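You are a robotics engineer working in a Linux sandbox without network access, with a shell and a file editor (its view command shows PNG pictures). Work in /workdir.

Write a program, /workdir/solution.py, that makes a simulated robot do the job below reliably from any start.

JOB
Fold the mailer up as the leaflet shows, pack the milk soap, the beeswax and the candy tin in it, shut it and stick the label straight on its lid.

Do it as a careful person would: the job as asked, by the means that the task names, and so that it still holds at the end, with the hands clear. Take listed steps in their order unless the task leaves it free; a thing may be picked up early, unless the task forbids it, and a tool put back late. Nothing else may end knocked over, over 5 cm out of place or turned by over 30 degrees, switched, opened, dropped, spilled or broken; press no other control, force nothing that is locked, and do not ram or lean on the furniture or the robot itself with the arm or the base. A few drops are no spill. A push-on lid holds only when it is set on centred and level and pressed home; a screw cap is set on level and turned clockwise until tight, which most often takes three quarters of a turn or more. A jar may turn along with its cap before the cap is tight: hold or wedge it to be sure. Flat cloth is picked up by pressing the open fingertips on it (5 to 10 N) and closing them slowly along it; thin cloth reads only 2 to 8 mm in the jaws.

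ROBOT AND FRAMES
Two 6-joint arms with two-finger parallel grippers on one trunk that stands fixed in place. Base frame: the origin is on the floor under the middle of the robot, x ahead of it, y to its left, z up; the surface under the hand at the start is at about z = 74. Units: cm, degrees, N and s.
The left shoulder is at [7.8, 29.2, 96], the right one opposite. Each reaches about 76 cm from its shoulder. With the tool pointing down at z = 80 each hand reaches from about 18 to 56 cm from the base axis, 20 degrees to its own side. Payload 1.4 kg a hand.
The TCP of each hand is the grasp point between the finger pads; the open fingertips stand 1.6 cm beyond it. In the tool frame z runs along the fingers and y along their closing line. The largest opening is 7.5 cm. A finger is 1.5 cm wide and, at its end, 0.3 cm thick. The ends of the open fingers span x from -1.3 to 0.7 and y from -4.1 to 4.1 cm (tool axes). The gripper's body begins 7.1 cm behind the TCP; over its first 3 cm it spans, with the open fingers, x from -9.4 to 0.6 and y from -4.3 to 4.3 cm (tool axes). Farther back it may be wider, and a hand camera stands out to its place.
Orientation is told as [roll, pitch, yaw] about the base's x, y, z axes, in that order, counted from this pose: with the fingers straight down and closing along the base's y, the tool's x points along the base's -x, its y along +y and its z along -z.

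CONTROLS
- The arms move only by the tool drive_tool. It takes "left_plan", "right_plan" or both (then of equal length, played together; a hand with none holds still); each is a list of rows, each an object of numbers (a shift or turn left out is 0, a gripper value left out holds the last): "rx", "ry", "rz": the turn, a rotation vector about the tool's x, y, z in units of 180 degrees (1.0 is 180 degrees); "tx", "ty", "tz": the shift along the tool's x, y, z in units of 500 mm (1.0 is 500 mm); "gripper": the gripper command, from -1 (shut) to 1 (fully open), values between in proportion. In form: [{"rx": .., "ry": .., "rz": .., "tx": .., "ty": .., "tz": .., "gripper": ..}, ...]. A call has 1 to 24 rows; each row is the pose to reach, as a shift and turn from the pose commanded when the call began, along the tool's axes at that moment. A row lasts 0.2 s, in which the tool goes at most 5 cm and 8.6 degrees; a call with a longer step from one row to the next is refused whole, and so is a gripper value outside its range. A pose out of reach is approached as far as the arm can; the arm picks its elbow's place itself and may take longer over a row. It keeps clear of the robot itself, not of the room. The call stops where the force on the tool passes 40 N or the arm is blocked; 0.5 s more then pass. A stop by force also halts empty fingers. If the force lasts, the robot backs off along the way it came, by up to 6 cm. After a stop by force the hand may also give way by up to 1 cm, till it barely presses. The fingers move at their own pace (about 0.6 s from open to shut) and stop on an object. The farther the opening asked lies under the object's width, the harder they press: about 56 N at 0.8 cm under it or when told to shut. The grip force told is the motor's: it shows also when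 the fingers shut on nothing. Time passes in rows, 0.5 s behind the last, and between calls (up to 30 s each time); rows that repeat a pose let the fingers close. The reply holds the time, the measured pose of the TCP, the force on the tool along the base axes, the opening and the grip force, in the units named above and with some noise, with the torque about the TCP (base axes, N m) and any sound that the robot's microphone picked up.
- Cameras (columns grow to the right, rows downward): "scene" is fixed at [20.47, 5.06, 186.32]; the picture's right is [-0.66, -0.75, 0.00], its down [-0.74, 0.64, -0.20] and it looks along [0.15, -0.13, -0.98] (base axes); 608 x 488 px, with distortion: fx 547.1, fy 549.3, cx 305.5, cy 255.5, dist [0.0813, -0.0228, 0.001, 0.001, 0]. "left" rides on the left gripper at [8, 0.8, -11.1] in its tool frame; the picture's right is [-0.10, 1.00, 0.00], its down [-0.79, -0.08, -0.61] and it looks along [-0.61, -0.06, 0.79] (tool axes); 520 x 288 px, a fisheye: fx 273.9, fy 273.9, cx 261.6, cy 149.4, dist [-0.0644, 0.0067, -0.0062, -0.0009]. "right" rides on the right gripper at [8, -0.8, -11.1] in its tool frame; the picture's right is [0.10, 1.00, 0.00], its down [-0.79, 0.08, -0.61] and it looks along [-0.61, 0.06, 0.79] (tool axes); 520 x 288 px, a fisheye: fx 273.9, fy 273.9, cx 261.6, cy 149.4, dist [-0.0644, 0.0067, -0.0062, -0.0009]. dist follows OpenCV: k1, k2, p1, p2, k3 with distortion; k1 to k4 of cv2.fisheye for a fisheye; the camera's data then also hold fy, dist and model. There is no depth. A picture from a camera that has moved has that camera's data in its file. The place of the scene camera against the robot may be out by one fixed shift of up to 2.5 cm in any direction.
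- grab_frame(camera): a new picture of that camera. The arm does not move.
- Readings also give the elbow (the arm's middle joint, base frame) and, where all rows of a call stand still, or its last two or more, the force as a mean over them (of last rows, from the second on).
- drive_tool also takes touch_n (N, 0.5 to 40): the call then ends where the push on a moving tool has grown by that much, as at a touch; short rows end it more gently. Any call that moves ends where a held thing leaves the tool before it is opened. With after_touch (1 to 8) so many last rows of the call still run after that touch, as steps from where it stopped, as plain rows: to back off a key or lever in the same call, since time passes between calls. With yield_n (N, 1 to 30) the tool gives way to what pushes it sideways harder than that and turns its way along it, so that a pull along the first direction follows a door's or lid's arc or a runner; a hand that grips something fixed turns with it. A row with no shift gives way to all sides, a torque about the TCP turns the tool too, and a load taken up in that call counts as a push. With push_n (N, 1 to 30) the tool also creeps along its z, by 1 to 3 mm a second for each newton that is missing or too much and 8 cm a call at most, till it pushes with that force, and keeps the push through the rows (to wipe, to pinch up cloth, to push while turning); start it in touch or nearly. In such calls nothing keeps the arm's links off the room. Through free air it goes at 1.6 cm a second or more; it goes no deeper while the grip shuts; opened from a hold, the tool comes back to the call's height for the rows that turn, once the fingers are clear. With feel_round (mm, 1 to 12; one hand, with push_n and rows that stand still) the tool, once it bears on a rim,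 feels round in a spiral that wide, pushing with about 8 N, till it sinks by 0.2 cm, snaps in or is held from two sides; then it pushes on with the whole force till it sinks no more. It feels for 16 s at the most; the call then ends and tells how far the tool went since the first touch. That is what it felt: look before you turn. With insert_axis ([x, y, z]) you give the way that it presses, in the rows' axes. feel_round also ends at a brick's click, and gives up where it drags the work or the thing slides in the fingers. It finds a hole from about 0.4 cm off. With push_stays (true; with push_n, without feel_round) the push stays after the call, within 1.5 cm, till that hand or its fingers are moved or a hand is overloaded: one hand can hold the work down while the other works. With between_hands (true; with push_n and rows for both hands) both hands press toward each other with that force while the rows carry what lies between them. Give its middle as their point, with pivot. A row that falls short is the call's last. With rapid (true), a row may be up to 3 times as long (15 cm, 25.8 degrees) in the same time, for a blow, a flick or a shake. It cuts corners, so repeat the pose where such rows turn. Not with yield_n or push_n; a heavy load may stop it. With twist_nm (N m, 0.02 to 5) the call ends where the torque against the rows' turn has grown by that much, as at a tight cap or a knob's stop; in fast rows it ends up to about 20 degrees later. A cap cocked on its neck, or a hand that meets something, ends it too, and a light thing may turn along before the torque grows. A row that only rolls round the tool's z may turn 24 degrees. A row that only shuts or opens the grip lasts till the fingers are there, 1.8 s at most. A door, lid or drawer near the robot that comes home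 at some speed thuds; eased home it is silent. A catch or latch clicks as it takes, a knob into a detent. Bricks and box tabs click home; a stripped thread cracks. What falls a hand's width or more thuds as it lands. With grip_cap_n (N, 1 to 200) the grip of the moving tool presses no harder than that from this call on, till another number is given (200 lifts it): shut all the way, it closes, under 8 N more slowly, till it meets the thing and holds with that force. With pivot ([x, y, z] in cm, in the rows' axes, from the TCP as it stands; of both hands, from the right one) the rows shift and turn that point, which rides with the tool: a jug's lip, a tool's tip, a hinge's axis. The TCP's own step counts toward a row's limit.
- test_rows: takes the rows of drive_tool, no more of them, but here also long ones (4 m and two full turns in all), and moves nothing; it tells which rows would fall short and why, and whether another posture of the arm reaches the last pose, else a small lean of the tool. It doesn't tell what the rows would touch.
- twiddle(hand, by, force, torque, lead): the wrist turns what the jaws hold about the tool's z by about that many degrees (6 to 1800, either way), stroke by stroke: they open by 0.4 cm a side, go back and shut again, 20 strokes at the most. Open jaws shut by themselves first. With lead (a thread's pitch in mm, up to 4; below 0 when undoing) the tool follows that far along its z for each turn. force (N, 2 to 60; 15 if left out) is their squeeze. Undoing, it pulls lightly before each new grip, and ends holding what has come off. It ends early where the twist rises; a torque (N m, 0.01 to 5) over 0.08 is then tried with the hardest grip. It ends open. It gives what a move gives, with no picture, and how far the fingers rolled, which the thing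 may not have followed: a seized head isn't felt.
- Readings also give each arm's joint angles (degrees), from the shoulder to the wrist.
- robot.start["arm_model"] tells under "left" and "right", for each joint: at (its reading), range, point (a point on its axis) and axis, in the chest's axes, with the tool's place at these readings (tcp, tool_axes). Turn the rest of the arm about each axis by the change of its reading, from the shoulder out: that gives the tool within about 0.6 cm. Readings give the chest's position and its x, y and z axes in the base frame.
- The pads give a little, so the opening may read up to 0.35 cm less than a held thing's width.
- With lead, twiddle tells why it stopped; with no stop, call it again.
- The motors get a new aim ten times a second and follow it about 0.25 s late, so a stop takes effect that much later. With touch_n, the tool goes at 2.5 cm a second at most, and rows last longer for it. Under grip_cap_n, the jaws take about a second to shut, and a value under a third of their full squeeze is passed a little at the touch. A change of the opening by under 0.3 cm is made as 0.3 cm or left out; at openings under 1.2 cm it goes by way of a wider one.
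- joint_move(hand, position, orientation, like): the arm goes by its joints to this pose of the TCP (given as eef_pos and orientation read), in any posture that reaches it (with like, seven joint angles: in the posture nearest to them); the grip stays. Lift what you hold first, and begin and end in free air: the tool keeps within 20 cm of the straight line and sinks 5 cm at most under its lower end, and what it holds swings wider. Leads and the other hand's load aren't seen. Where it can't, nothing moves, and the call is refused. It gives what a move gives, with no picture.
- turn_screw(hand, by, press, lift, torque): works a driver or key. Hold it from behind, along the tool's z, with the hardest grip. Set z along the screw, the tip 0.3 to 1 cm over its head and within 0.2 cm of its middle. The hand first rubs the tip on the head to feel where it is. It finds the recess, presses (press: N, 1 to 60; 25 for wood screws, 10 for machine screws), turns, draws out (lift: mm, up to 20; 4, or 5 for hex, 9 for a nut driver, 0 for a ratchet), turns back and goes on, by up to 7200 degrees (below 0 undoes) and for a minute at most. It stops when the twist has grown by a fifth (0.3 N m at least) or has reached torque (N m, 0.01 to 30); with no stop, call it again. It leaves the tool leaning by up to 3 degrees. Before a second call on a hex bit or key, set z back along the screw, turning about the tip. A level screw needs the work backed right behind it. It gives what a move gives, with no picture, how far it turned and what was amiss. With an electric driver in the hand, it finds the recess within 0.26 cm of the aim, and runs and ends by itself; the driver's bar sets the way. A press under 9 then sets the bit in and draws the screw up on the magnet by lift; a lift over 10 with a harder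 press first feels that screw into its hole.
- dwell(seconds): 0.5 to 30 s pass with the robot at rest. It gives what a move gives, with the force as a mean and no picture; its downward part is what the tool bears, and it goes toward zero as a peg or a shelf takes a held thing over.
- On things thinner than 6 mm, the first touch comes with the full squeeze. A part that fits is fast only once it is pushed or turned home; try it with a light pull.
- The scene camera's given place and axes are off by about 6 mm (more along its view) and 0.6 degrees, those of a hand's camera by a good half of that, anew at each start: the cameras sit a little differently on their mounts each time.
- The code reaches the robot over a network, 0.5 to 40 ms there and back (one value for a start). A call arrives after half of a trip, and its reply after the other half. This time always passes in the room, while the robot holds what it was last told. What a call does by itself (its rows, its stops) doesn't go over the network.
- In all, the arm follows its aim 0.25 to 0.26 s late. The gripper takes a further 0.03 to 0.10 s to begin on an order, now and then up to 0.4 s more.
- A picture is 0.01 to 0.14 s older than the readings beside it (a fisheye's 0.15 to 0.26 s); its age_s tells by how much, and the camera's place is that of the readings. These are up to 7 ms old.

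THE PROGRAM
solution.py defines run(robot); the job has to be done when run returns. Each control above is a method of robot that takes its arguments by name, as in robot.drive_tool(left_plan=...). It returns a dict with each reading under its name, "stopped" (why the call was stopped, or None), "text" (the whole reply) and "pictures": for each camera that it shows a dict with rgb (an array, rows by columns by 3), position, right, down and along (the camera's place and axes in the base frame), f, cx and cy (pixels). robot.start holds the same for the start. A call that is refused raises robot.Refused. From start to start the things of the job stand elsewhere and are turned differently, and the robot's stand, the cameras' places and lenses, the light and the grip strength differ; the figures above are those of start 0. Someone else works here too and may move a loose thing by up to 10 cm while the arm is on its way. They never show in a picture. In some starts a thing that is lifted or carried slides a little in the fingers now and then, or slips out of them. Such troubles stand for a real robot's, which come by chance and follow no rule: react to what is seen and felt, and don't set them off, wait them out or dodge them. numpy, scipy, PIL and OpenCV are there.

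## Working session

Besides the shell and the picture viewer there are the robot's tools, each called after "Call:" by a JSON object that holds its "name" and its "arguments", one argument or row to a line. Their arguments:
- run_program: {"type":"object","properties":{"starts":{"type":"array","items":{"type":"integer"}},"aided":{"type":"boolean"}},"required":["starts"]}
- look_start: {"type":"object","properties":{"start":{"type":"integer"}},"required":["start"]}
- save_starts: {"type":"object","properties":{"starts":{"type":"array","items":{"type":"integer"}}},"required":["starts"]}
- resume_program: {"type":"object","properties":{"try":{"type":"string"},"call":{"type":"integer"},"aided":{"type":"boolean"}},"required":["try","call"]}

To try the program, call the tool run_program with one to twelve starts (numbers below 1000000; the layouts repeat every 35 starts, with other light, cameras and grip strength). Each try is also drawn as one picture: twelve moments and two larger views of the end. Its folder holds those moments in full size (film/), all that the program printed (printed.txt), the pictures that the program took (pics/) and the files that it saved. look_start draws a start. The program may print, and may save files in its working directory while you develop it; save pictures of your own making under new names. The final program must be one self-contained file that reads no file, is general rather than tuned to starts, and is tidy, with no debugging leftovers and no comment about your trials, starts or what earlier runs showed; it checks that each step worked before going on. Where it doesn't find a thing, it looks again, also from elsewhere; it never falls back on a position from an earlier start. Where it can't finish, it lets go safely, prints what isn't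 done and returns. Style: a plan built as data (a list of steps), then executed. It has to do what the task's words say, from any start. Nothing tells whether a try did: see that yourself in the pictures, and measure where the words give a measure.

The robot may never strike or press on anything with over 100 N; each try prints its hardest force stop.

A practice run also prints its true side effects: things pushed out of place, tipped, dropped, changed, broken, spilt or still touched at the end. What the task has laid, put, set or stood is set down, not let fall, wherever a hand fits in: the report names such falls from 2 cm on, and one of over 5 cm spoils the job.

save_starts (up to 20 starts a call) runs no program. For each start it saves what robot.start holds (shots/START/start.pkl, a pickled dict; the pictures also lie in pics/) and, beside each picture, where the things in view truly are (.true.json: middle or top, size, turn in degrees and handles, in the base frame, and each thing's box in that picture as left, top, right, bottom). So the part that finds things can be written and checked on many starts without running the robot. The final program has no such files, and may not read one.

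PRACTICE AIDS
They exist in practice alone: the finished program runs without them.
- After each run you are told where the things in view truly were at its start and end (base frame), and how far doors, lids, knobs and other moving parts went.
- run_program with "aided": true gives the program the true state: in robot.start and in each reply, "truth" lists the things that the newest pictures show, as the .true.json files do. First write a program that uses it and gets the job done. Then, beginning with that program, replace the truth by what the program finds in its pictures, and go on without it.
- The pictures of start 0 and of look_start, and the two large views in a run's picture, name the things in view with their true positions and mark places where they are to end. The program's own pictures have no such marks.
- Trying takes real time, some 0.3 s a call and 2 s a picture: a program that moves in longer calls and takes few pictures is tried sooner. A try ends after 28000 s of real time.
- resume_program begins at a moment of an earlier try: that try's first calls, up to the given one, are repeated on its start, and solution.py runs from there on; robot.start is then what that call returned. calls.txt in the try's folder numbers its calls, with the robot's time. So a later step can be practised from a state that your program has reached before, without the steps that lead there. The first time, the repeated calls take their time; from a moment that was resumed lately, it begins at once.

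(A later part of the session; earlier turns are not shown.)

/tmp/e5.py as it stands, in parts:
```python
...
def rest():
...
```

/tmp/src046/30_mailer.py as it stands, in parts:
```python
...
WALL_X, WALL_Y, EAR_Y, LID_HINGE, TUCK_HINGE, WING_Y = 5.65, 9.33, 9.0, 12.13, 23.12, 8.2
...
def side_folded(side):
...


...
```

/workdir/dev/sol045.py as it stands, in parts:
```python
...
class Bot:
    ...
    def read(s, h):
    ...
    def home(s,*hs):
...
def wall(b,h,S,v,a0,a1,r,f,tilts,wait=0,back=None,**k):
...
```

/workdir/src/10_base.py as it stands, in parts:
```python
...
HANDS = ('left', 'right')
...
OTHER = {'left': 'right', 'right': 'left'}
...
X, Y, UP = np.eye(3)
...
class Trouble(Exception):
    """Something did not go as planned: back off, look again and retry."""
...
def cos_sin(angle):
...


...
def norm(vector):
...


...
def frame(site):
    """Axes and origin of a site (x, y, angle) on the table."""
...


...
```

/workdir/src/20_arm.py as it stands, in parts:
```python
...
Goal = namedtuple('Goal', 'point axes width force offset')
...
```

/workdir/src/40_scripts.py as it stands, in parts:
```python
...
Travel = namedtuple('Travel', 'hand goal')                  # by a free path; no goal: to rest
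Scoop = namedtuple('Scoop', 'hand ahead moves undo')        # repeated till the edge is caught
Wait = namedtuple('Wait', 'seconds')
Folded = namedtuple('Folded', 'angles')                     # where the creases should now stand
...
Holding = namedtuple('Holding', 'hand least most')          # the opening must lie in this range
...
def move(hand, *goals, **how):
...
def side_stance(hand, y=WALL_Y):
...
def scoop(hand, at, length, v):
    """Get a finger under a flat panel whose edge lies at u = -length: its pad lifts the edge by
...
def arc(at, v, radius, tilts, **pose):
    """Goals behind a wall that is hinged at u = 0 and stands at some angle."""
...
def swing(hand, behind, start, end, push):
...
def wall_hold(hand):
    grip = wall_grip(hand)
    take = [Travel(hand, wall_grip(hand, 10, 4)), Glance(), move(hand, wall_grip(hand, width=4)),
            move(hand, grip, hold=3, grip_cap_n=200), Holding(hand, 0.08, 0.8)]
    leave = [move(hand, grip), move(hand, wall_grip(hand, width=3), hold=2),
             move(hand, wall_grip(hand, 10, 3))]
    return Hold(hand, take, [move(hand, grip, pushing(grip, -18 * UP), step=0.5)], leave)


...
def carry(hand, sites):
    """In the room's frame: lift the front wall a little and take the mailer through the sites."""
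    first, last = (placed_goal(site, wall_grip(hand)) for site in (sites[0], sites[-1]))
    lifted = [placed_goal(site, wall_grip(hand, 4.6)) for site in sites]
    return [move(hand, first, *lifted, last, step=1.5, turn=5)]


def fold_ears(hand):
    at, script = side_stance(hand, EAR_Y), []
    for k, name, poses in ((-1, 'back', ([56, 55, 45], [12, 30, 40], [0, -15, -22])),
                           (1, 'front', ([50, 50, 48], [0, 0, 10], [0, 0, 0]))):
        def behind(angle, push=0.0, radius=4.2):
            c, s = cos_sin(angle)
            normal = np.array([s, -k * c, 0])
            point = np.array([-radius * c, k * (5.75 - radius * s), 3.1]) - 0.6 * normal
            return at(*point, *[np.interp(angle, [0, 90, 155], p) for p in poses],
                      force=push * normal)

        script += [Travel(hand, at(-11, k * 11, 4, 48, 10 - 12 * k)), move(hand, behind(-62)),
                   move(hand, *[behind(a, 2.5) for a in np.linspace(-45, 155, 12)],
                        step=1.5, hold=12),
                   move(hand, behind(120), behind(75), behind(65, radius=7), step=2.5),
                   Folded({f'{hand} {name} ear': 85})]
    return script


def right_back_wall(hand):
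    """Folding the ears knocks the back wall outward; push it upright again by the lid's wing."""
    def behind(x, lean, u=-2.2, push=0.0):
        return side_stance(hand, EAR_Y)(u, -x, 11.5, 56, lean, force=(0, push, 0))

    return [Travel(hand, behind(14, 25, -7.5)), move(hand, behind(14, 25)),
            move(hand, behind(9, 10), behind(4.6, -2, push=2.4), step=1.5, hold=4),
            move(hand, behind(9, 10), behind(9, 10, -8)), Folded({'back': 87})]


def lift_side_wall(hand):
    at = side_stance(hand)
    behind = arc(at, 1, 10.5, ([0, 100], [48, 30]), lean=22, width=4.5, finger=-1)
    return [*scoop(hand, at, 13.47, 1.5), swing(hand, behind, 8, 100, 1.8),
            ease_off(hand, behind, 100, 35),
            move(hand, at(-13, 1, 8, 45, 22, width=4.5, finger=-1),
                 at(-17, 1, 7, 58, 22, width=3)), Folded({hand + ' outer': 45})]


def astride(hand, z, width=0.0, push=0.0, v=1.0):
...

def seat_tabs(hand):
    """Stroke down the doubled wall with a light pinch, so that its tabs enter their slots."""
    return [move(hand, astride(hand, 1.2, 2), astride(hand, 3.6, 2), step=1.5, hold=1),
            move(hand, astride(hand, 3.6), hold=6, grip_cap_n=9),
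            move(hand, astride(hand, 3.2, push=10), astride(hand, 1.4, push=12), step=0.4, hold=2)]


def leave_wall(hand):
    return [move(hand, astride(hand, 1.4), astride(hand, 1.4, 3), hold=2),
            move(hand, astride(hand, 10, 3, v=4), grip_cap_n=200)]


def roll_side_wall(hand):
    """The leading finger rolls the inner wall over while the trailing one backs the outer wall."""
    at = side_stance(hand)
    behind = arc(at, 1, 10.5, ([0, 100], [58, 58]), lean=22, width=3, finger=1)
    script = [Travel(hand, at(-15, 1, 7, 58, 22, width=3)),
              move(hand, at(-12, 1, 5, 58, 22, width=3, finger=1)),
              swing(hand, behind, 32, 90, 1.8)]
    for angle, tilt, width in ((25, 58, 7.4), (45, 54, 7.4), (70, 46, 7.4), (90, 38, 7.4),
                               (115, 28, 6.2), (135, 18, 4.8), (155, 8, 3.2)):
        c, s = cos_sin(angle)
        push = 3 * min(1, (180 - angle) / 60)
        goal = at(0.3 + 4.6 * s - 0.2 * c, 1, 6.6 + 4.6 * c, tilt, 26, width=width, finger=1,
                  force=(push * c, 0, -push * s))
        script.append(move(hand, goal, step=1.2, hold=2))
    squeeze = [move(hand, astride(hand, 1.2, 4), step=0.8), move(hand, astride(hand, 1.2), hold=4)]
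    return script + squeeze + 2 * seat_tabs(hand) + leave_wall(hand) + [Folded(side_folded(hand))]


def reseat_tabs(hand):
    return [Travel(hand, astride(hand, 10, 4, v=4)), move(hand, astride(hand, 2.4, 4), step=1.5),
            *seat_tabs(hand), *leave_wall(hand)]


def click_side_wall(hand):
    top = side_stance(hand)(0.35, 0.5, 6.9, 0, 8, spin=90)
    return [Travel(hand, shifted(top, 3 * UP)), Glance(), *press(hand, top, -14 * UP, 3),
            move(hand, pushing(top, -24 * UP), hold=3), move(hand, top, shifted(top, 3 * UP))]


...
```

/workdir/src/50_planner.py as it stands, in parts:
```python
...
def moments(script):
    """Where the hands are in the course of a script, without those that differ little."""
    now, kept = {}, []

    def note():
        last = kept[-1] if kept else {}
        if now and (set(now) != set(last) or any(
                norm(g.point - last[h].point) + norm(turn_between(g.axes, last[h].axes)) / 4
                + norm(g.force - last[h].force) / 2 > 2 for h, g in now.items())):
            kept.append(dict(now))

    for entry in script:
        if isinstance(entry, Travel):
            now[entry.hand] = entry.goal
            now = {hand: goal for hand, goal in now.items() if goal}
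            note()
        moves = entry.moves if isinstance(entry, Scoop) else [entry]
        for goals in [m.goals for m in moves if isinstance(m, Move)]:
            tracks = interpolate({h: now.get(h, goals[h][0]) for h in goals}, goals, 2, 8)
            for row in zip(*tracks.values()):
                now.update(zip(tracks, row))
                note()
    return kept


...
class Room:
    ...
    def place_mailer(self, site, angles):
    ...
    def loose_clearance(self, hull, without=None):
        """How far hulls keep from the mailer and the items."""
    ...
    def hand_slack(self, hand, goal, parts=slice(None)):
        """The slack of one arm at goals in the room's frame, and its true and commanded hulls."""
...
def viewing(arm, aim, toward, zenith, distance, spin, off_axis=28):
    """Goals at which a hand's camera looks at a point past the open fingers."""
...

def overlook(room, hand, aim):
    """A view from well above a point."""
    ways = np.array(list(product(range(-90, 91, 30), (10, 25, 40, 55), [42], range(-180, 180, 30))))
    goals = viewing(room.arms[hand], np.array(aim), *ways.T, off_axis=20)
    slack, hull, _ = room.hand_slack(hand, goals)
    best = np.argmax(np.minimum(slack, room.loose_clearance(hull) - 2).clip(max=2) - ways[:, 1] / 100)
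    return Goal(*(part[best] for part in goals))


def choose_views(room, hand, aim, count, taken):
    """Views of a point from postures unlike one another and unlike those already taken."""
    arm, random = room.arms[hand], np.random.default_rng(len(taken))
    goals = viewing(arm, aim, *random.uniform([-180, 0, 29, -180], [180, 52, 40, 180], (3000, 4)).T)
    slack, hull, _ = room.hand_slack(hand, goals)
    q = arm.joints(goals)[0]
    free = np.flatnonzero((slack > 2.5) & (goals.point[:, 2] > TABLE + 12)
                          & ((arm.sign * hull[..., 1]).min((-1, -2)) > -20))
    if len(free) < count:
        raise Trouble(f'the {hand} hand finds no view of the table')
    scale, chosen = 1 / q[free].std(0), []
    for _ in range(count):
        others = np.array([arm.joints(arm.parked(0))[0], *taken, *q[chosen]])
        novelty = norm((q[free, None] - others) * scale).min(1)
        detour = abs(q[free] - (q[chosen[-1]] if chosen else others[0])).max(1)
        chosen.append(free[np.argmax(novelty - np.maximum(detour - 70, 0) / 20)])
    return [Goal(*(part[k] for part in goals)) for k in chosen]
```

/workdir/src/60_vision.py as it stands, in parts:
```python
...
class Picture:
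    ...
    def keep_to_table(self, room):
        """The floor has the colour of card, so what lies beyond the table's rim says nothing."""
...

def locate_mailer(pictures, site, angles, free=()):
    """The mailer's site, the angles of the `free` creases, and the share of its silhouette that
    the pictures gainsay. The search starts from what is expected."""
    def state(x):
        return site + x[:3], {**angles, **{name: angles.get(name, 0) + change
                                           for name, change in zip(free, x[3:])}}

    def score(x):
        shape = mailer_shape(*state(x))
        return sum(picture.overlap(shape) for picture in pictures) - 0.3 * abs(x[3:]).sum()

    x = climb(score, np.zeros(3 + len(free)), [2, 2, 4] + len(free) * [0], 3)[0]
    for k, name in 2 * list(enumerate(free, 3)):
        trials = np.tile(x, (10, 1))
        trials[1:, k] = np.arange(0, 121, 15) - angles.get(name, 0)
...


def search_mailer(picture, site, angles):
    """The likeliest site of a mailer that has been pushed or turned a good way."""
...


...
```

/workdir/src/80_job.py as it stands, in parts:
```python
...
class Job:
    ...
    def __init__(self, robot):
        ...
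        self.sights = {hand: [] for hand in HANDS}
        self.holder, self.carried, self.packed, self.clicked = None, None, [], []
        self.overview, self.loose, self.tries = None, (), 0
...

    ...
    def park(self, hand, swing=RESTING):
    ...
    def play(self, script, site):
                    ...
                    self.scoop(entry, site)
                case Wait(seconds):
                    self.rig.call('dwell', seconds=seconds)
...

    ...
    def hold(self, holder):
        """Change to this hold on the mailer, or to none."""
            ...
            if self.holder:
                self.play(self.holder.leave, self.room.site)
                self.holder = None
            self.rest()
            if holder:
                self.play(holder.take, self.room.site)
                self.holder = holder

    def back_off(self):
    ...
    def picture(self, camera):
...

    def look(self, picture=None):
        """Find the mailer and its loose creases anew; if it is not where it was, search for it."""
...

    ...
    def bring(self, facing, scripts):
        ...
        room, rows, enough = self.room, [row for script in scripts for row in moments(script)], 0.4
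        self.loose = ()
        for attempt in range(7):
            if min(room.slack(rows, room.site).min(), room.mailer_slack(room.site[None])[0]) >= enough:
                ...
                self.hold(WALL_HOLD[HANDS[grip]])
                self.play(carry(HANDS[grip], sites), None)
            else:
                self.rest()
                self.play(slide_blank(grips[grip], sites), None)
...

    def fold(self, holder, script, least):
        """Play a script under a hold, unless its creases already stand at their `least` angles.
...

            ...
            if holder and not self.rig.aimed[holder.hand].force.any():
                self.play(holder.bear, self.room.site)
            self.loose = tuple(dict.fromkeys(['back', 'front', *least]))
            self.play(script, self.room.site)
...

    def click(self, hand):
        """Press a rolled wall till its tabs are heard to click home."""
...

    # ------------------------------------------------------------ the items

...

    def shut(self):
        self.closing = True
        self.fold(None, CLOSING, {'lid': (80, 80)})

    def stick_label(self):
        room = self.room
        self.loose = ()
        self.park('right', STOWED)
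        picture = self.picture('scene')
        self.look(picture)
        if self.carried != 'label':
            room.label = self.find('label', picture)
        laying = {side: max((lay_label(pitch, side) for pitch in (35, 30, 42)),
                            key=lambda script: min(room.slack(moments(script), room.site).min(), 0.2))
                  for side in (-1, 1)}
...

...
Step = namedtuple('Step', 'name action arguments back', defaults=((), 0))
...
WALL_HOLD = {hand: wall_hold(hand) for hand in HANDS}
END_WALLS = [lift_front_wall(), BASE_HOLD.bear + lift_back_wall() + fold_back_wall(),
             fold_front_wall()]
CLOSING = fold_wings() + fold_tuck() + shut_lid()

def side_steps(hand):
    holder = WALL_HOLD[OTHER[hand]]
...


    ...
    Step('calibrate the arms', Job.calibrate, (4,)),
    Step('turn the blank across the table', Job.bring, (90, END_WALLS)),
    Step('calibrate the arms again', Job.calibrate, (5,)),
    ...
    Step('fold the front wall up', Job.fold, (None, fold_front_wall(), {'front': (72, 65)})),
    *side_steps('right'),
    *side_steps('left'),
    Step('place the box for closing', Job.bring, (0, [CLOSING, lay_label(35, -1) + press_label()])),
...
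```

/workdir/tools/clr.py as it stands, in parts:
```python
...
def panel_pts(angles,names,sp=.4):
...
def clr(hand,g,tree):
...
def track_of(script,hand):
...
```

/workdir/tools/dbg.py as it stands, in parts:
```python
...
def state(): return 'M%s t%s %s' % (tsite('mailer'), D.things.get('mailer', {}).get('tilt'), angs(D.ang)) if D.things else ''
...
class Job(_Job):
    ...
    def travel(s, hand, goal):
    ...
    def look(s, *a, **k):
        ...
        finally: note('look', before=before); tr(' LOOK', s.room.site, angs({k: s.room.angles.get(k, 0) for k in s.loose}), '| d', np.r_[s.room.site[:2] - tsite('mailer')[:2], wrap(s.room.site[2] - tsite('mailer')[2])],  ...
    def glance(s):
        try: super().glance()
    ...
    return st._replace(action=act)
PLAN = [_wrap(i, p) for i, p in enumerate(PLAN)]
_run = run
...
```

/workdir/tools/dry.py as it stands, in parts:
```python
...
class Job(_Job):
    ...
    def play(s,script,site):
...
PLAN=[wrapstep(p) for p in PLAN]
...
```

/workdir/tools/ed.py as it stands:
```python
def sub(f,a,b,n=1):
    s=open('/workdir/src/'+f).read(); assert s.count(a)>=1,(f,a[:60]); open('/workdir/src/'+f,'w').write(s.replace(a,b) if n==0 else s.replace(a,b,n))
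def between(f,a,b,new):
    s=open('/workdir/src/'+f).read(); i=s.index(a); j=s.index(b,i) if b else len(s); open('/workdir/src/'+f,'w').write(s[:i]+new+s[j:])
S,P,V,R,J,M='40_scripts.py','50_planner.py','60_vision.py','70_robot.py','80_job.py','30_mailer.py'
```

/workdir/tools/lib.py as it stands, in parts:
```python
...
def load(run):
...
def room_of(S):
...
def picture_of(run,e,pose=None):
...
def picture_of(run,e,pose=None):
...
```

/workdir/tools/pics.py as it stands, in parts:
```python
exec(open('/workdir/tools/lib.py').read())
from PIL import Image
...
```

```bash
cd /workdir; for r in 050_start11 051_start0; do echo == $r; python3 tools/tv.py $r "STEP 12" 40 | cut -c1-200; done
```

```text
== 050_start11
456 #208 STEP 12 roll the right wall over the ears
460 #209 travel r [41.3 -11.4 81] | 39.6 12.9 5 t0 Lbe -13 Lfe -8 Rfe 94 Ro 44 back 84 front 90
461 #210 r [-1 -21.3 5] err[-0.2 0 -0.1] F[0 -1 1] w3.0 g0 |
466 #211 r [-1 -9.8 10.6] err[-0.1 0.4 0.4] F[-1 -1 1] w3.0 g0 | Rbe 89 Ro 90 Rt 3 back 83
467 #212 r [-1 -7.3 10.8] err[-0.2 0.3 0.4] F[2 -2 3] w7.4 g1 | Rbe 91 Ri 13 Rt 18
469 #213 r [-1 -5.9 9.9] err[-0.2 0.3 0.2] F[0 -2 3] w7.4 g0 | Ri 14 Rt 38
470 #214 r [-1 -4.8 8.2] err[-0.1 0.2 0] F[1 -1 1] w7.44 g1 | Rbe 90 Ri 13 Rt 64
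472 #215 r [-1 -4.4 6.6] err[-0.2 -0.3 -0.4] F[0 -1 2] w7.44 g0 | Rbe 89 Ro 88 Rt 89 back 84
473 #216 r [-1 -4.8 4.7] err[-0.1 -0.6 -0.4] F[-2 0 2] w6.22 g1 | Ri 39 Rt 91
474 #217 r [-1 -5.6 3.3] err[-0 -0.3 -0] F[-1 -1 3] w4.77 g1 | Rfe 91 Ri 52
476 #218 r [-1 -6.9 2.4] err[0.1 0.4 0.4] F[-2 0 1] w3.18 g0 | Rbe 90 Rfe 90 Ri 61 Ro 89 Rt 92
477 #219 r [-1 -9 1.2] err[0.3 1.1 0.6] F[-2 -1 2] w4.11 g0 | Rbe 89 Rfe 89 Ri 60
480 #220 r [-1 -9 1.2] err[0.3 0.2 0.7] F[-2 -3 4] w0.85 g60 | 39.6 12.9 6 t0 Rbe 90 Rfe 90 Ri 111 Ro 90 Rt 69
481 #221 r [-1 -9 3.6] err[0 0.5 0] F[3 4 -2] w2.04 g1 | Rbe 89 Rfe 89 Ri 92 Ro 89 Rt 72
484 #222 r [-1 -9 3.6] err[0.1 0.2 0.1] F[2 1 1] w1.29 g8 | Rbe 90 Rfe 90 Ri 102 Ro 90 Rt 71
487 #223 r [-1 -9 1.4] err[-0.6 -0 -1.1] F[0 -1 9] w0.93 g12 | Ri 109
488 #224 r [-1 -9 3.6] err[0.1 0 0.1] F[0 0 0] w2.04 g0 | Ri 104 Rt 75
491 #225 r [-1 -9 3.6] err[0 0 0.2] F[0 0 0] w0.93 g13 | Ri 105 Rt 76
491 #226 HEARD click, click
494 #226 r [-1 -9 1.4] err[-0.1 0.1 1] F[-2 -2 16] w0.96 g12 | Ri 100 Rt 80 back 88
496 #227 r [-1 -9 1.4] err[-0.2 -0 -0.1] F[1 0 0] w3.0 g0 | Ri 99
497 #228 r [-4 -9 10] err[-0 -0 -0.3] F[2 1 0] w3.0 g0 |
502 #230 LOOK [40 12.7 5.8] back 89 front 84 Ro 92 Rt 96 | d [0.4 -0.2 -0.2]
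502 #230 END
== 051_start0
522 #236 STEP 12 roll the right wall over the ears
525 #237 travel r [42.2 -20.5 81] | 43.1 3.8 -1 t0 Lbe -14 Lfe -10 Rbe 90 Rfe 97 back 86 front 90
526 #238 r [-1 -21.3 5] err[-0.2 0.2 0.1] F[1 -1 1] w3.02 g0 | Ro 44
531 #239 r [-1 -9.8 10.6] err[-0.1 0.4 0.2] F[1 -1 0] w3.02 g0 | Ro 90 Rt 3
532 #240 r [-1 -7.3 10.8] err[-0.3 0.3 0.2] F[1 -2 3] w7.42 g0 | Ri 14 Rt 21
534 #241 r [-1 -5.9 9.9] err[-0.2 0.3 0] F[0 -1 0] w7.42 g0 | Rt 41
535 #242 r [-1 -4.8 8.2] err[-0.2 0 -0.2] F[1 0 0] w7.42 g0 | Ri 13 Rt 68
536 #243 r [-1 -4.4 6.6] err[-0.2 -0.3 -0.5] F[1 1 1] w7.42 g0 | Ri 11 Rt 92
538 #244 r [-1 -4.8 4.7] err[-0.1 -0.5 -0.3] F[-2 -1 3] w6.24 g0 | Rfe 94 Ri 29 Ro 89 Rt 98
539 #245 r [-1 -5.6 3.3] err[-0 -0.3 -0] F[-1 0 3] w4.75 g0 | Rfe 91 Ri 44
540 #246 r [-1 -6.9 2.4] err[0.1 0.3 0.4] F[-2 -1 1] w3.19 g0 | Rfe 90 Ri 54
542 #247 r [-1 -9 1.2] err[0.4 1 0.6] F[-1 -1 2] w4.1 g0 |
545 #248 r [-1 -9 1.2] err[0.4 0 0.6] F[-1 -1 2] w0.84 g56 | 43.1 3.8 0 t0 Ri 111 Ro 90 Rt 69
546 #249 r [-1 -9 3.6] err[0.1 0.1 -0] F[0 2 -2] w2.04 g0 | Ri 93 Ro 89 Rt 74
548 #250 r [-1 -9 3.6] err[0.1 0.2 0] F[1 1 0] w1.49 g6 | Ri 96 Ro 90 Rt 75
552 #251 r [-1 -9 1.4] err[-0.6 -0.2 -1] F[0 0 10] w0.89 g19 | Ri 110 Rt 70
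553 #252 r [-1 -9 3.6] err[0.1 -0.1 0.1] F[0 1 -2] w2.04 g0 | Ri 102 Rt 77
556 #253 r [-1 -9 3.6] err[-0.1 0 0.1] F[-1 -1 0] w0.94 g12 | Ri 101 Rt 79
556 #254 HEARD click, click
558 #254 r [-1 -9 1.4] err[-0.1 -0.1 0.5] F[-1 -1 14] w0.94 g9 | Ri 98 Rt 82 back 88
560 #255 r [-1 -9 1.4] err[-0.2 -0.3 -0.2] F[-1 0 1] w3.05 g0 | Ri 97
562 #256 r [-4 -9 10] err[-0.1 -0.1 -0.2] F[1 0 -1] w3.05 g0 |
565 #258 LOOK [43.7 3.8 -0.9] back 89 front 82 Ro 89 Rt 103 | d [0.6 -0 -0.9]
565 #258 END
```

```bash
cd /workdir; cat > tools/evlook.py <<'E'
exec(open('/workdir/tools/lib.py').read())
import re
src=open('/workdir/src/60_vision.py').read()
i=src.index('def locate_mailer'); j=src.index('def search_mailer'); body=src[i:j]
PEN=eval(sys.argv[2]); F={}
for p in PEN:
    exec(re.sub(r'- [\d.]+ \* abs\(x\[3:\]\)','- %s * abs(x[3:])'%p,body)); F[p]=locate_mailer
short=lambda k: k[0].upper()+''.join(w[0] for w in k.split()[1:]) if ' ' in k else k[:2]
for run in eval(sys.argv[1]):
    log,S=load(run); n=0
    for e in log:
        if e['kind']!='look' or not e['state']['job']['loose']: continue
        loose=e['state']['job']['loose']; site,ang=e['before']
        if len(sys.argv)>3 and not re.search(sys.argv[3],' '.join(loose)): continue
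        n+=1
        P=picture_of(run,e); P.keep_to_table(room_of(e['state'])); o=''
        for p in PEN:
            s,a,d=F[p]([P],site,ang,loose); o+=' | '+' '.join('%3.0f'%a[k] for k in loose)+' d%.2f'%d
        print(run[-7:],'#%d'%e['pic'][0],' '.join('%s %.0f>%.0f'%(short(k),ang.get(k,0),e['ang'].get(k,0)) for k in loose),o,flush=True)
E
(python3 tools/evlook.py "['049_start%d'%k for k in (0,1,2,3,4)]" "(.3,.7,1.2)" ear > /tmp/a.txt & python3 tools/evlook.py "['049_start%d'%k for k in (7,8,9,10,11)]" "(.3,.7,1.2)" ear > /tmp/b.txt; wait); cat /tmp/a.txt /tmp/b.txt
```

```text
_start0 #192 ba 84>70 fr 85>91 Rfe 85>93 Rbe 85>87  |  70  81  -1  85 d0.00 |  70  81  85  85 d0.00 |  70  81  85  86 d0.00
_start0 #200 ba 70>70 fr 81>86 Rfe -1>93 Rbe 85>87  |  70  81  -1  83 d0.00 |  70  81  -1  83 d0.00 |  70  81  -1  85 d0.00
_start0 #218 ba 70>70 fr 81>90 Rfe 85>97 Rbe 85>90  |  70  81  85  85 d0.00 |  70  81  85  85 d0.00 |  70  81  85  85 d0.00
_start1 #216 ba 77>75 fr 84>89 Rfe 85>93 Rbe 85>32  |  75  79  85  31 d0.01 |  75  79  85  31 d0.01 |  75  79  85  32 d0.01
_start1 #224 ba 75>75 fr 79>85 Rfe 85>93 Rbe 31>32  |  75  79  85  29 d0.00 |  75  79  85  31 d0.00 |  75  79  85  31 d0.00
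_start1 #242 ba 75>74 fr 79>90 Rfe 85>96 Rbe 85>32  |  75  78  85  31 d0.01 |  75  78  85  31 d0.01 |  75  78  85  32 d0.01
_start2 #190 ba 83>69 fr 88>91 Rfe 85>92 Rbe 85>85  |  69  80  -1  86 d0.00 |  69  80  85  86 d0.00 |  69  80  85  86 d0.00
_start2 #198 ba 69>70 fr 80>86 Rfe -1>92 Rbe 86>85  |  70  80  -1  85 d0.00 |  70  80  -1  85 d0.00 |  70  80  -1  87 d0.00
_start2 #216 ba 70>69 fr 80>90 Rfe 85>97 Rbe 85>87  |  69  80  85  87 d0.00 |  69  80  85  87 d0.00 |  69  80  85  86 d0.00
_start3 #236 ba 84>67 fr 84>91 Rfe 85>92 Rbe 85>86  |  67  89  85  84 d0.00 |  67  89  85  84 d0.00 |  67  89  85  84 d0.00
_start4 #204 ba 81>68 fr 85>91 Rfe 85>95 Rbe 85>82  |  68  85  85  78 d0.00 |  68  85  85  78 d0.00 |  68  85  85  80 d0.00
_start7 #180 ba 81>71 fr 86>91 Rfe 85>92 Rbe 85>84  |  71  77  85  83 d0.01 |  71  77  85  85 d0.01 |  71  77  85  85 d0.01
_start8 #205 ba 85>69 fr 85>90 Rfe 85>92 Rbe 85>85  |  69  83  -0  85 d0.00 |  69  83  86  84 d0.00 |  69  83  85  84 d0.00
_start8 #213 ba 69>69 fr 83>84 Rfe -0>92 Rbe 85>85  |  69  84  -0  84 d0.00 |  69  84  -0  84 d0.00 |  69  84  -0  84 d0.00
_start8 #231 ba 69>69 fr 84>90 Rfe 85>98 Rbe 85>89  |  69  84  85  85 d0.00 |  69  84  85  85 d0.00 |  69  84  85  85 d0.00
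_start9 #220 ba 83>70 fr 84>91 Rfe 85>94 Rbe 85>85  |  70  77  85  81 d0.01 |  69  84  85  84 d0.01 |  70  84  85  85 d0.01
start10 #227 ba 85>69 fr 84>92 Rfe 85>91 Rbe 85>86  |  69  79  -1  84 d0.00 |  69  79  85  84 d0.00 |  69  79  85  84 d0.00
start10 #235 ba 69>70 fr 79>86 Rfe -1>91 Rbe 84>86  |  70  79  -1  79 d0.00 |  70  79  -1  79 d0.00 |  70  79  -1  79 d0.00
start10 #253 ba 70>70 fr 79>91 Rfe 85>93 Rbe 85>89  |  69  79  85  84 d0.00 |  69  79  85  84 d0.00 |  69  79  85  86 d0.00
start10 #370 ba 88>88 fr 79>90 Lfe 85>90 Lbe 85>94  |  86  73  85  90 d0.02 |  86  73  85  90 d0.02 |  86  73  85  90 d0.02
start11 #190 ba 83>67 fr 84>90 Rfe 85>94 Rbe 85>83  |  68  84  85  84 d0.00 |  68  84  85  84 d0.00 |  68  84  85  84 d0.00
```

```bash
cd /workdir; cat > /tmp/p.py <<'E'
exec(open('/workdir/tools/ed.py').read())
sub(V,"- 0.3 * abs(x[3:]).sum()","- abs(x[3:]).sum()")
# ears
between(S,"def fold_ears(hand):","def right_back_wall",'''def fold_ears(hand):
    """The back ear is pushed low and near its crease, because its wall gives way; for the front
    ear the hand leans away from the lid's wing."""
    at, script = side_stance(hand, EAR_Y), []
    for k, name, near, z, poses in ((-1, 'back', 3.4, 2.5, ([56, 55, 45], [12, 30, 40], [0, -15, -22])),
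                                    (1, 'front', 4.1, 3.0, ([50, 55, 54], [0, 17, 10], [0, -12, -5]))):
        def behind(angle, push=0.0, radius=None):
            (c, s), radius = cos_sin(angle), radius or np.interp(angle, [-45, 30], [4.2, near])
            normal = np.array([s, -k * c, 0])
            point = np.array([-radius * c, k * (5.75 - radius * s), z]) - 0.6 * normal
            return at(*point, *[np.interp(angle, [0, 90, 155], p) for p in poses],
                      force=push * normal)

        script += [Travel(hand, at(-11, k * 11, 4, 48, 10 - 12 * k)), move(hand, behind(-62)),
                   move(hand, *[behind(a, 10.2 / near) for a in np.linspace(-45, 155, 12)],
                        step=1.5, hold=12),
                   move(hand, behind(120), behind(75), behind(65, radius=7), step=2.5),
                   Folded({f'{hand} {name} ear': 85})]
    return script


''')
sub(S,"scoop(hand, at, 13.47, 1.5)","scoop(hand, at, 13.47, 0.4)")
sub(S,"Wait = namedtuple","Seat = namedtuple('Seat', 'moves')                          # left out once a click has been heard\nWait = namedtuple")
between(S,"def seat_tabs(hand):","def click_side_wall",'''def seat_tabs(hand):
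    """Stroke down the doubled wall with a light pinch till its tabs enter their slots."""
    strokes = [Seat([move(hand, astride(hand, 1.3, 2), astride(hand, 3.6, 2), step=1.5, hold=1),
                     move(hand, astride(hand, 3.6), hold=6, grip_cap_n=squeeze),
                     move(hand, astride(hand, 3.2, push=push - 2), astride(hand, 1.5, push=push),
                          step=0.4, hold=2)])
               for squeeze, push in ((9, 11), (9, 12), (13, 16), (9, 12), (18, 20))]
    return [*strokes, move(hand, astride(hand, 1.5), astride(hand, 1.5, 3), hold=2),
            move(hand, astride(hand, 10, 3, v=4), grip_cap_n=200)]


def roll_side_wall(hand, curled=False):
    """The leading finger rolls the inner wall over while the trailing one backs the outer wall.
    A wall that has sprung back `curled` is pushed upright by the trailing finger instead."""
    at = side_stance(hand)
    behind = arc(at, 1, 10.5, ([0, 100], [58, 58]), lean=22, width=3, finger=1)
    script = [Travel(hand, at(-15, 1, 7, 58, 22, width=3)),
              move(hand, at(-12, 1, 5, 58, 22, width=3, finger=1)),
              swing(hand, behind, 32, 90, 1.8)]
    stages = [(25, 58, 7.4), (45, 54, 7.4), (70, 46, 7.4), (90, 38, 7.4), (115, 28, 6.2),
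              (135, 18, 4.8), (155, 8, 3.2)]
    if curled:
        outside, upright = (at(u, 1, z, 50, 24, width=7.4, finger=-1, force=(push, 0, 0))
                            for u, z, push in ((-10, 3, 0), (-0.7, 3.8, 4)))
        script = [Folded({hand + ' top': 60, hand + ' inner': 45}), Travel(hand, outside),
                  move(hand, upright, step=1.2, hold=2)]
        stages = stages[3:]
    for angle, tilt, width in stages:
        c, s = cos_sin(angle)
        push = 3 * min(1, (180 - angle) / 60)
        goal = at(0.3 + 4.6 * s - 0.2 * c, 1, 6.6 + 4.6 * c, tilt, 26, width=width, finger=1,
                  force=(push * c, 0, -push * s))
        script += [move(hand, goal, step=1.2, hold=2), Folded(side_folded(hand))]
    return [*script, move(hand, astride(hand, 1.2, 4), step=0.8),
            move(hand, astride(hand, 1.2), hold=4), *seat_tabs(hand)]


def reseat_tabs(hand):
    return [Travel(hand, astride(hand, 10, 4, v=4)), move(hand, astride(hand, 2.4, 4), step=1.5),
            *seat_tabs(hand)]


''')
sub(S,"move(hand, grip, hold=3, grip_cap_n=200), Holding(hand, 0.08, 0.8)]","move(hand, grip, hold=3, grip_cap_n=200), Holding(hand, 0.08, 0.8), Folded({'front': 90})]")
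sub(S,"    return [move(hand, first, *lifted, last, step=1.5, turn=5)]","    return [move(hand, first, *lifted, last, step=1.5, turn=5), Holding(hand, 0.08, 0.8)]")
sub(P,"entry.moves if isinstance(entry, Scoop) else [entry]","entry.moves if isinstance(entry, (Scoop, Seat)) else [entry]")
between(P,"def overlook(","def choose_views",'''def overlook(room, hand, aim, toward=0, zenith=10, distance=42):
    """A view of a point that comes as near as may be to this bearing and angle from the zenith."""
    ways = np.array(list(product(range(-90, 121, 30), (10, 25, 40, 55), [distance], range(-180, 180, 30))))
    goals = viewing(room.arms[hand], np.array(aim), *ways.T, off_axis=20)
    slack, hull, _ = room.hand_slack(hand, goals)
    amiss = abs(ways[:, :2] - [toward, zenith]) @ [zenith / 6000, 0.01]
    best = np.argmax(np.minimum(slack, room.loose_clearance(hull) - 2).clip(max=2) - amiss)
    return Goal(*(part[best] for part in goals))


''')
# job
sub(J,"self.holder, self.carried, self.packed, self.clicked = None, None, [], []","self.holder, self.held_at, self.carried = None, None, None\n        self.packed, self.clicked = [], []")
sub(J,"                case Wait(seconds):","                case Seat(moves) if 'click' not in self.rig.heard:\n                    self.play(moves, site)\n                case Wait(seconds):")
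sub(J,"self.play(self.holder.leave, self.room.site)","self.play(self.holder.leave, self.held_at)")
sub(J,"                self.holder = holder\n","                self.holder, self.held_at = holder, self.room.site\n")
sub(J,"self.play(holder.bear, self.room.site)","self.play(holder.bear, self.held_at)")
sub(J,"        self.loose = ()\n        for attempt","        self.loose = ('back',) * bool(room.angles)\n        for attempt")
sub(J,'''                self.play(carry(HANDS[grip], sites), None)
''','''                self.play(carry(HANDS[grip], sites), None)
                self.held_at = sites[-1]
''')
sub(J,'''            self.rest()
            self.look()
        raise Trouble('the mailer does not get to its place')''','''            self.rest()
            self.look()
            if self.holder and norm((room.site - self.held_at) / [1.2, 1.2, 5]) > 1:
                self.hold(None)
        raise Trouble('the mailer does not get to its place')''')
sub(J,"self.loose = tuple(dict.fromkeys(['back', 'front', *least]))","self.loose = tuple(dict.fromkeys(['back', *least]))")
between(J,"    def click(self, hand):","    # ------------------------------------------------------------ the items",'''    def roll(self, holder, hand):
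        script = roll_side_wall(hand, curled=hand + ' top' in self.room.angles)
        self.fold(holder, script, {hand + ' outer': (80, 78)})

    def click(self, hand):
        """Press a rolled wall till its tabs are heard to click home."""
        if hand not in self.clicked:
            self.hold(None)
            self.look()
            self.play(reseat_tabs(hand) * bool(self.tries) + click_side_wall(hand), self.room.site)
            self.rest()
            self.loose = ('back', hand + ' outer')
            self.look()
            if self.room.angles[hand + ' outer'] < 78:
                self.rig.heard = ''
            if 'click' not in self.rig.heard:
                raise Trouble(f'the {hand} wall did not click')
            self.room.place_mailer(self.room.site, {**self.room.angles, **side_folded(hand)})
            self.clicked.append(hand)
            self.rig.heard = ''

''')
between(J,"    def shut(self):","    def stick_label",'''    def shut(self):
        room = self.room
        self.closing = True
        self.play(CLOSING, room.site)
        self.park('left')
        self.travel('right', overlook(room, 'right', frame(room.site)[1] + 4 * UP, 90, 55, 33))
        side_view = self.picture('right')
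        self.park('right')
        self.loose = ('lid',)
        self.look(self.picture('scene'), side_view)
        if room.angles['lid'] < 80:
            raise Trouble(f'the lid stands at only {room.angles["lid"]:.0f} degrees')

''')
between(J,"    def look(self, picture=None):","    def glance",'''    def look(self, *pictures):
        """Find the mailer and its loose creases anew; if it is not where it was, search for it."""
        room, pictures = self.room, pictures or [self.picture('scene')]
        found = locate_mailer(pictures, room.site, room.angles, self.loose)
        if found[2] > 0.08:
            site = search_mailer(pictures[0], room.site, room.angles)
            found = min(found, locate_mailer(pictures, site, room.angles, self.loose),
                        key=lambda state: state[2])
        if found[2] > 0.25:
            raise Trouble('the mailer does not look as it should')
        room.place_mailer(*found[:2])

''')
between(J,"def side_steps(hand):","PLAN = [",'''def side_steps(hand, back_wall_free):
    holder = WALL_HOLD[OTHER[hand]]
    ears, back, lift, roll = scripts = [write(hand) for write in (
        fold_ears, right_back_wall, lift_side_wall, roll_side_wall)]

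    def upright(least):
        return back_wall_free * [
            Step('stand the back wall upright', Job.fold, (holder, back, {'back': least}))]

    return [
        Step(f'place the mailer for its {hand} side', Job.bring,
             (0, [sum(scripts, holder.take + holder.bear), click_side_wall(hand)])),
        *upright((78, 72)),
        Step(f'fold the {hand} ears in', Job.fold,
             (holder, ears, {hand + ' front ear': (45, -90), hand + ' back ear': (62, 50)}),
             back_wall_free),
        *upright((84, 78)),
        Step(f'lift the {hand} wall', Job.fold, (holder, lift, {hand + ' outer': (25, 20)})),
        Step(f'roll the {hand} wall over the ears', Job.roll, (holder, hand), 1 + back_wall_free),
        Step(f'click the {hand} wall home', Job.click, (hand,), 1)]


''')
sub(J,"*side_steps('right'),\n    *side_steps('left'),","*side_steps('right', True),\n    *side_steps('left', False),")
sub(J,"Job.bring, (90, END_WALLS))","Job.bring, (90, END_WALLS + [WALL_HOLD['left'].take]))")
E
python3 /tmp/p.py; cat > /tmp/e7.py <<'E'
exec(open('/workdir/tools/clr.py').read())
for hand in HANDS:
  for back in (70,83,91):
    ang={'back':back,'front':90}
    tr=track_of(fold_ears(hand),hand); out=[]
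    for names in ([hand+' wing'],['lid','tuck'],['front'],[hand+' outer',hand+' inner']):
        tree=panel_pts(ang,names)
        c=np.array([clr(hand,g,tree) for g in tr]); out.append('%s %.2f @%d'%(names[0],c.min(),c.argmin()))
    print(hand,back,len(tr),*out)
  ang={'back':88,'front':90,hand+' outer':55,hand+' top':60,hand+' inner':45}
  tr=track_of(roll_side_wall(hand,True),hand)
  for names in ([hand+' wing'],['lid','tuck','back'],['front']):
        tree=panel_pts(ang,names); c=np.array([clr(hand,g,tree) for g in tr]); print('  reroll',names,c.min().round(2),c.argmin(),len(tr))
  print('  start',clr(hand,tr[0],panel_pts(ang,[hand+' outer',hand+' inner'])))
for i,s in enumerate(PLAN): print(i,s.name,s.back,end='; ')
E
python3 /tmp/e7.py; python3 tools/dry.py "[0]" -v
```

```text
left 70 90 left wing 1.92 @10 lid 3.83 @10 front 0.45 @79 left outer 1.90 @24
left 83 90 left wing 2.21 @10 lid 2.85 @34 front 0.45 @79 left outer 1.90 @24
left 91 90 left wing 1.36 @78 lid 2.00 @34 front 0.45 @79 left outer 1.90 @24
  reroll ['left wing'] 1.58 11 38
  reroll ['lid', 'tuck', 'back'] 1.6 24 38
  reroll ['front'] 0.94 22 38
  start 2.9418375465190203
right 70 90 right wing 1.92 @10 lid 3.83 @10 front 0.45 @79 right outer 1.89 @26
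right 83 90 right wing 2.21 @10 lid 2.85 @34 front 0.45 @79 right outer 1.89 @26
right 91 90 right wing 1.36 @78 lid 2.00 @34 front 0.45 @79 right outer 1.89 @26
  reroll ['right wing'] 1.58 11 38
  reroll ['lid', 'tuck', 'back'] 1.6 23 38
  reroll ['front'] 0.94 22 38
  start 2.9418375465190203
0 find the blank, the items and the label 0; 1 calibrate the arms 0; 2 turn the blank across the table 0; 3 calibrate the arms again 0; 4 lift the front wall 0; 5 lift the back wall 0; 6 fold the back wall up 0; 7 fold the front wall up 0; 8 place the mailer for its right side 0; 9 stand the back wall upright 0; 10 fold the right ears in True; 11 stand the back wall upright 0; 12 lift the right wall 0; 13 roll the right wall over the ears 2; 14 click the right wall home 1; 15 place the mailer for its left side 0; 16 fold the left ears in False; 17 lift the left wall 0; 18 roll the left wall over the ears 1; 19 click the left wall home 1; 20 place the box for closing 0; 21 pack the milk soap 0; 22 pack the beeswax 0; 23 pack the candy tin 0; 24 shut the lid with its wings and flap inside 0; 25 stick the label on the lid 0; 26 press the label down 0;  find the blank, the items and the label      10s cpu  1.1 
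 calibrate the arms                           52s cpu  2.8 
    take milk soap [ 46.05  25.65 -27.5 ] 30
    moved milk soap [46.5  50.   26.28]
    take beeswax [61.8 18.4 33.5] 30
    moved beeswax [56.5  46.   17.58]
    take candy tin [34.  38.7 46. ] 30
    moved candy tin [34.5  50.   35.06]
    at [40.39  0.03 36.99]
    at [40. 10. 90.]
 turn the blank across the table             106s cpu 44.4 
 calibrate the arms again                     44s cpu  2.9 
 lift the front wall                          44s cpu  1.0 
 lift the back wall                           32s cpu  0.7 
 fold the back wall up                        22s cpu  0.4 
 fold the front wall up                       46s cpu  3.4 
    at [40.  6.  6.]
 place the mailer for its right side          14s cpu  3.5 
 stand the back wall upright                   0s cpu  0.0 
 fold the right ears in                       32s cpu  0.8 
 stand the back wall upright                  13s cpu  0.4 
 lift the right wall                          23s cpu  0.5 
 roll the right wall over the ears            27s cpu  0.5 
 click the right wall home                    28s cpu  1.0 
    at [44. -4.  0.]
 place the mailer for its left side           11s cpu  2.0 
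 fold the left ears in                        32s cpu  0.9 
 lift the left wall                           24s cpu  0.5 
 roll the left wall over the ears             27s cpu  0.5 
 click the left wall home                     27s cpu  0.9 
 place the box for closing                     0s cpu  0.1 
    take milk soap [45.95 49.2  25.  ] 30
 pack the milk soap                           32s cpu  1.4 
    take beeswax [56.3 45.7 18. ] 30
 pack the beeswax                             32s cpu  1.4 
    take candy tin [34.5 49.6 52. ] 30
 pack the candy tin                           28s cpu  1.3 
 shut the lid with its wings and flap inside   89s cpu  1.3 
 stick the label on the lid                   43s cpu  1.3 
 press the label down                         40s cpu  0.7 
The mailer is folded, packed, shut and labelled.
== 0 sim 878s cpu 76s calls 361 pics 74 [40 10 90] [40  6  6] [44 -4  0] [44 -4  0] mbc
```

```bash
cd /workdir; ls tools/exp.py 2>/dev/null; python3 tools/build.py "STOP=99; TR=4; TMAX=1500"; cp -r src dev/src_052
```

```text
2372 lines
```

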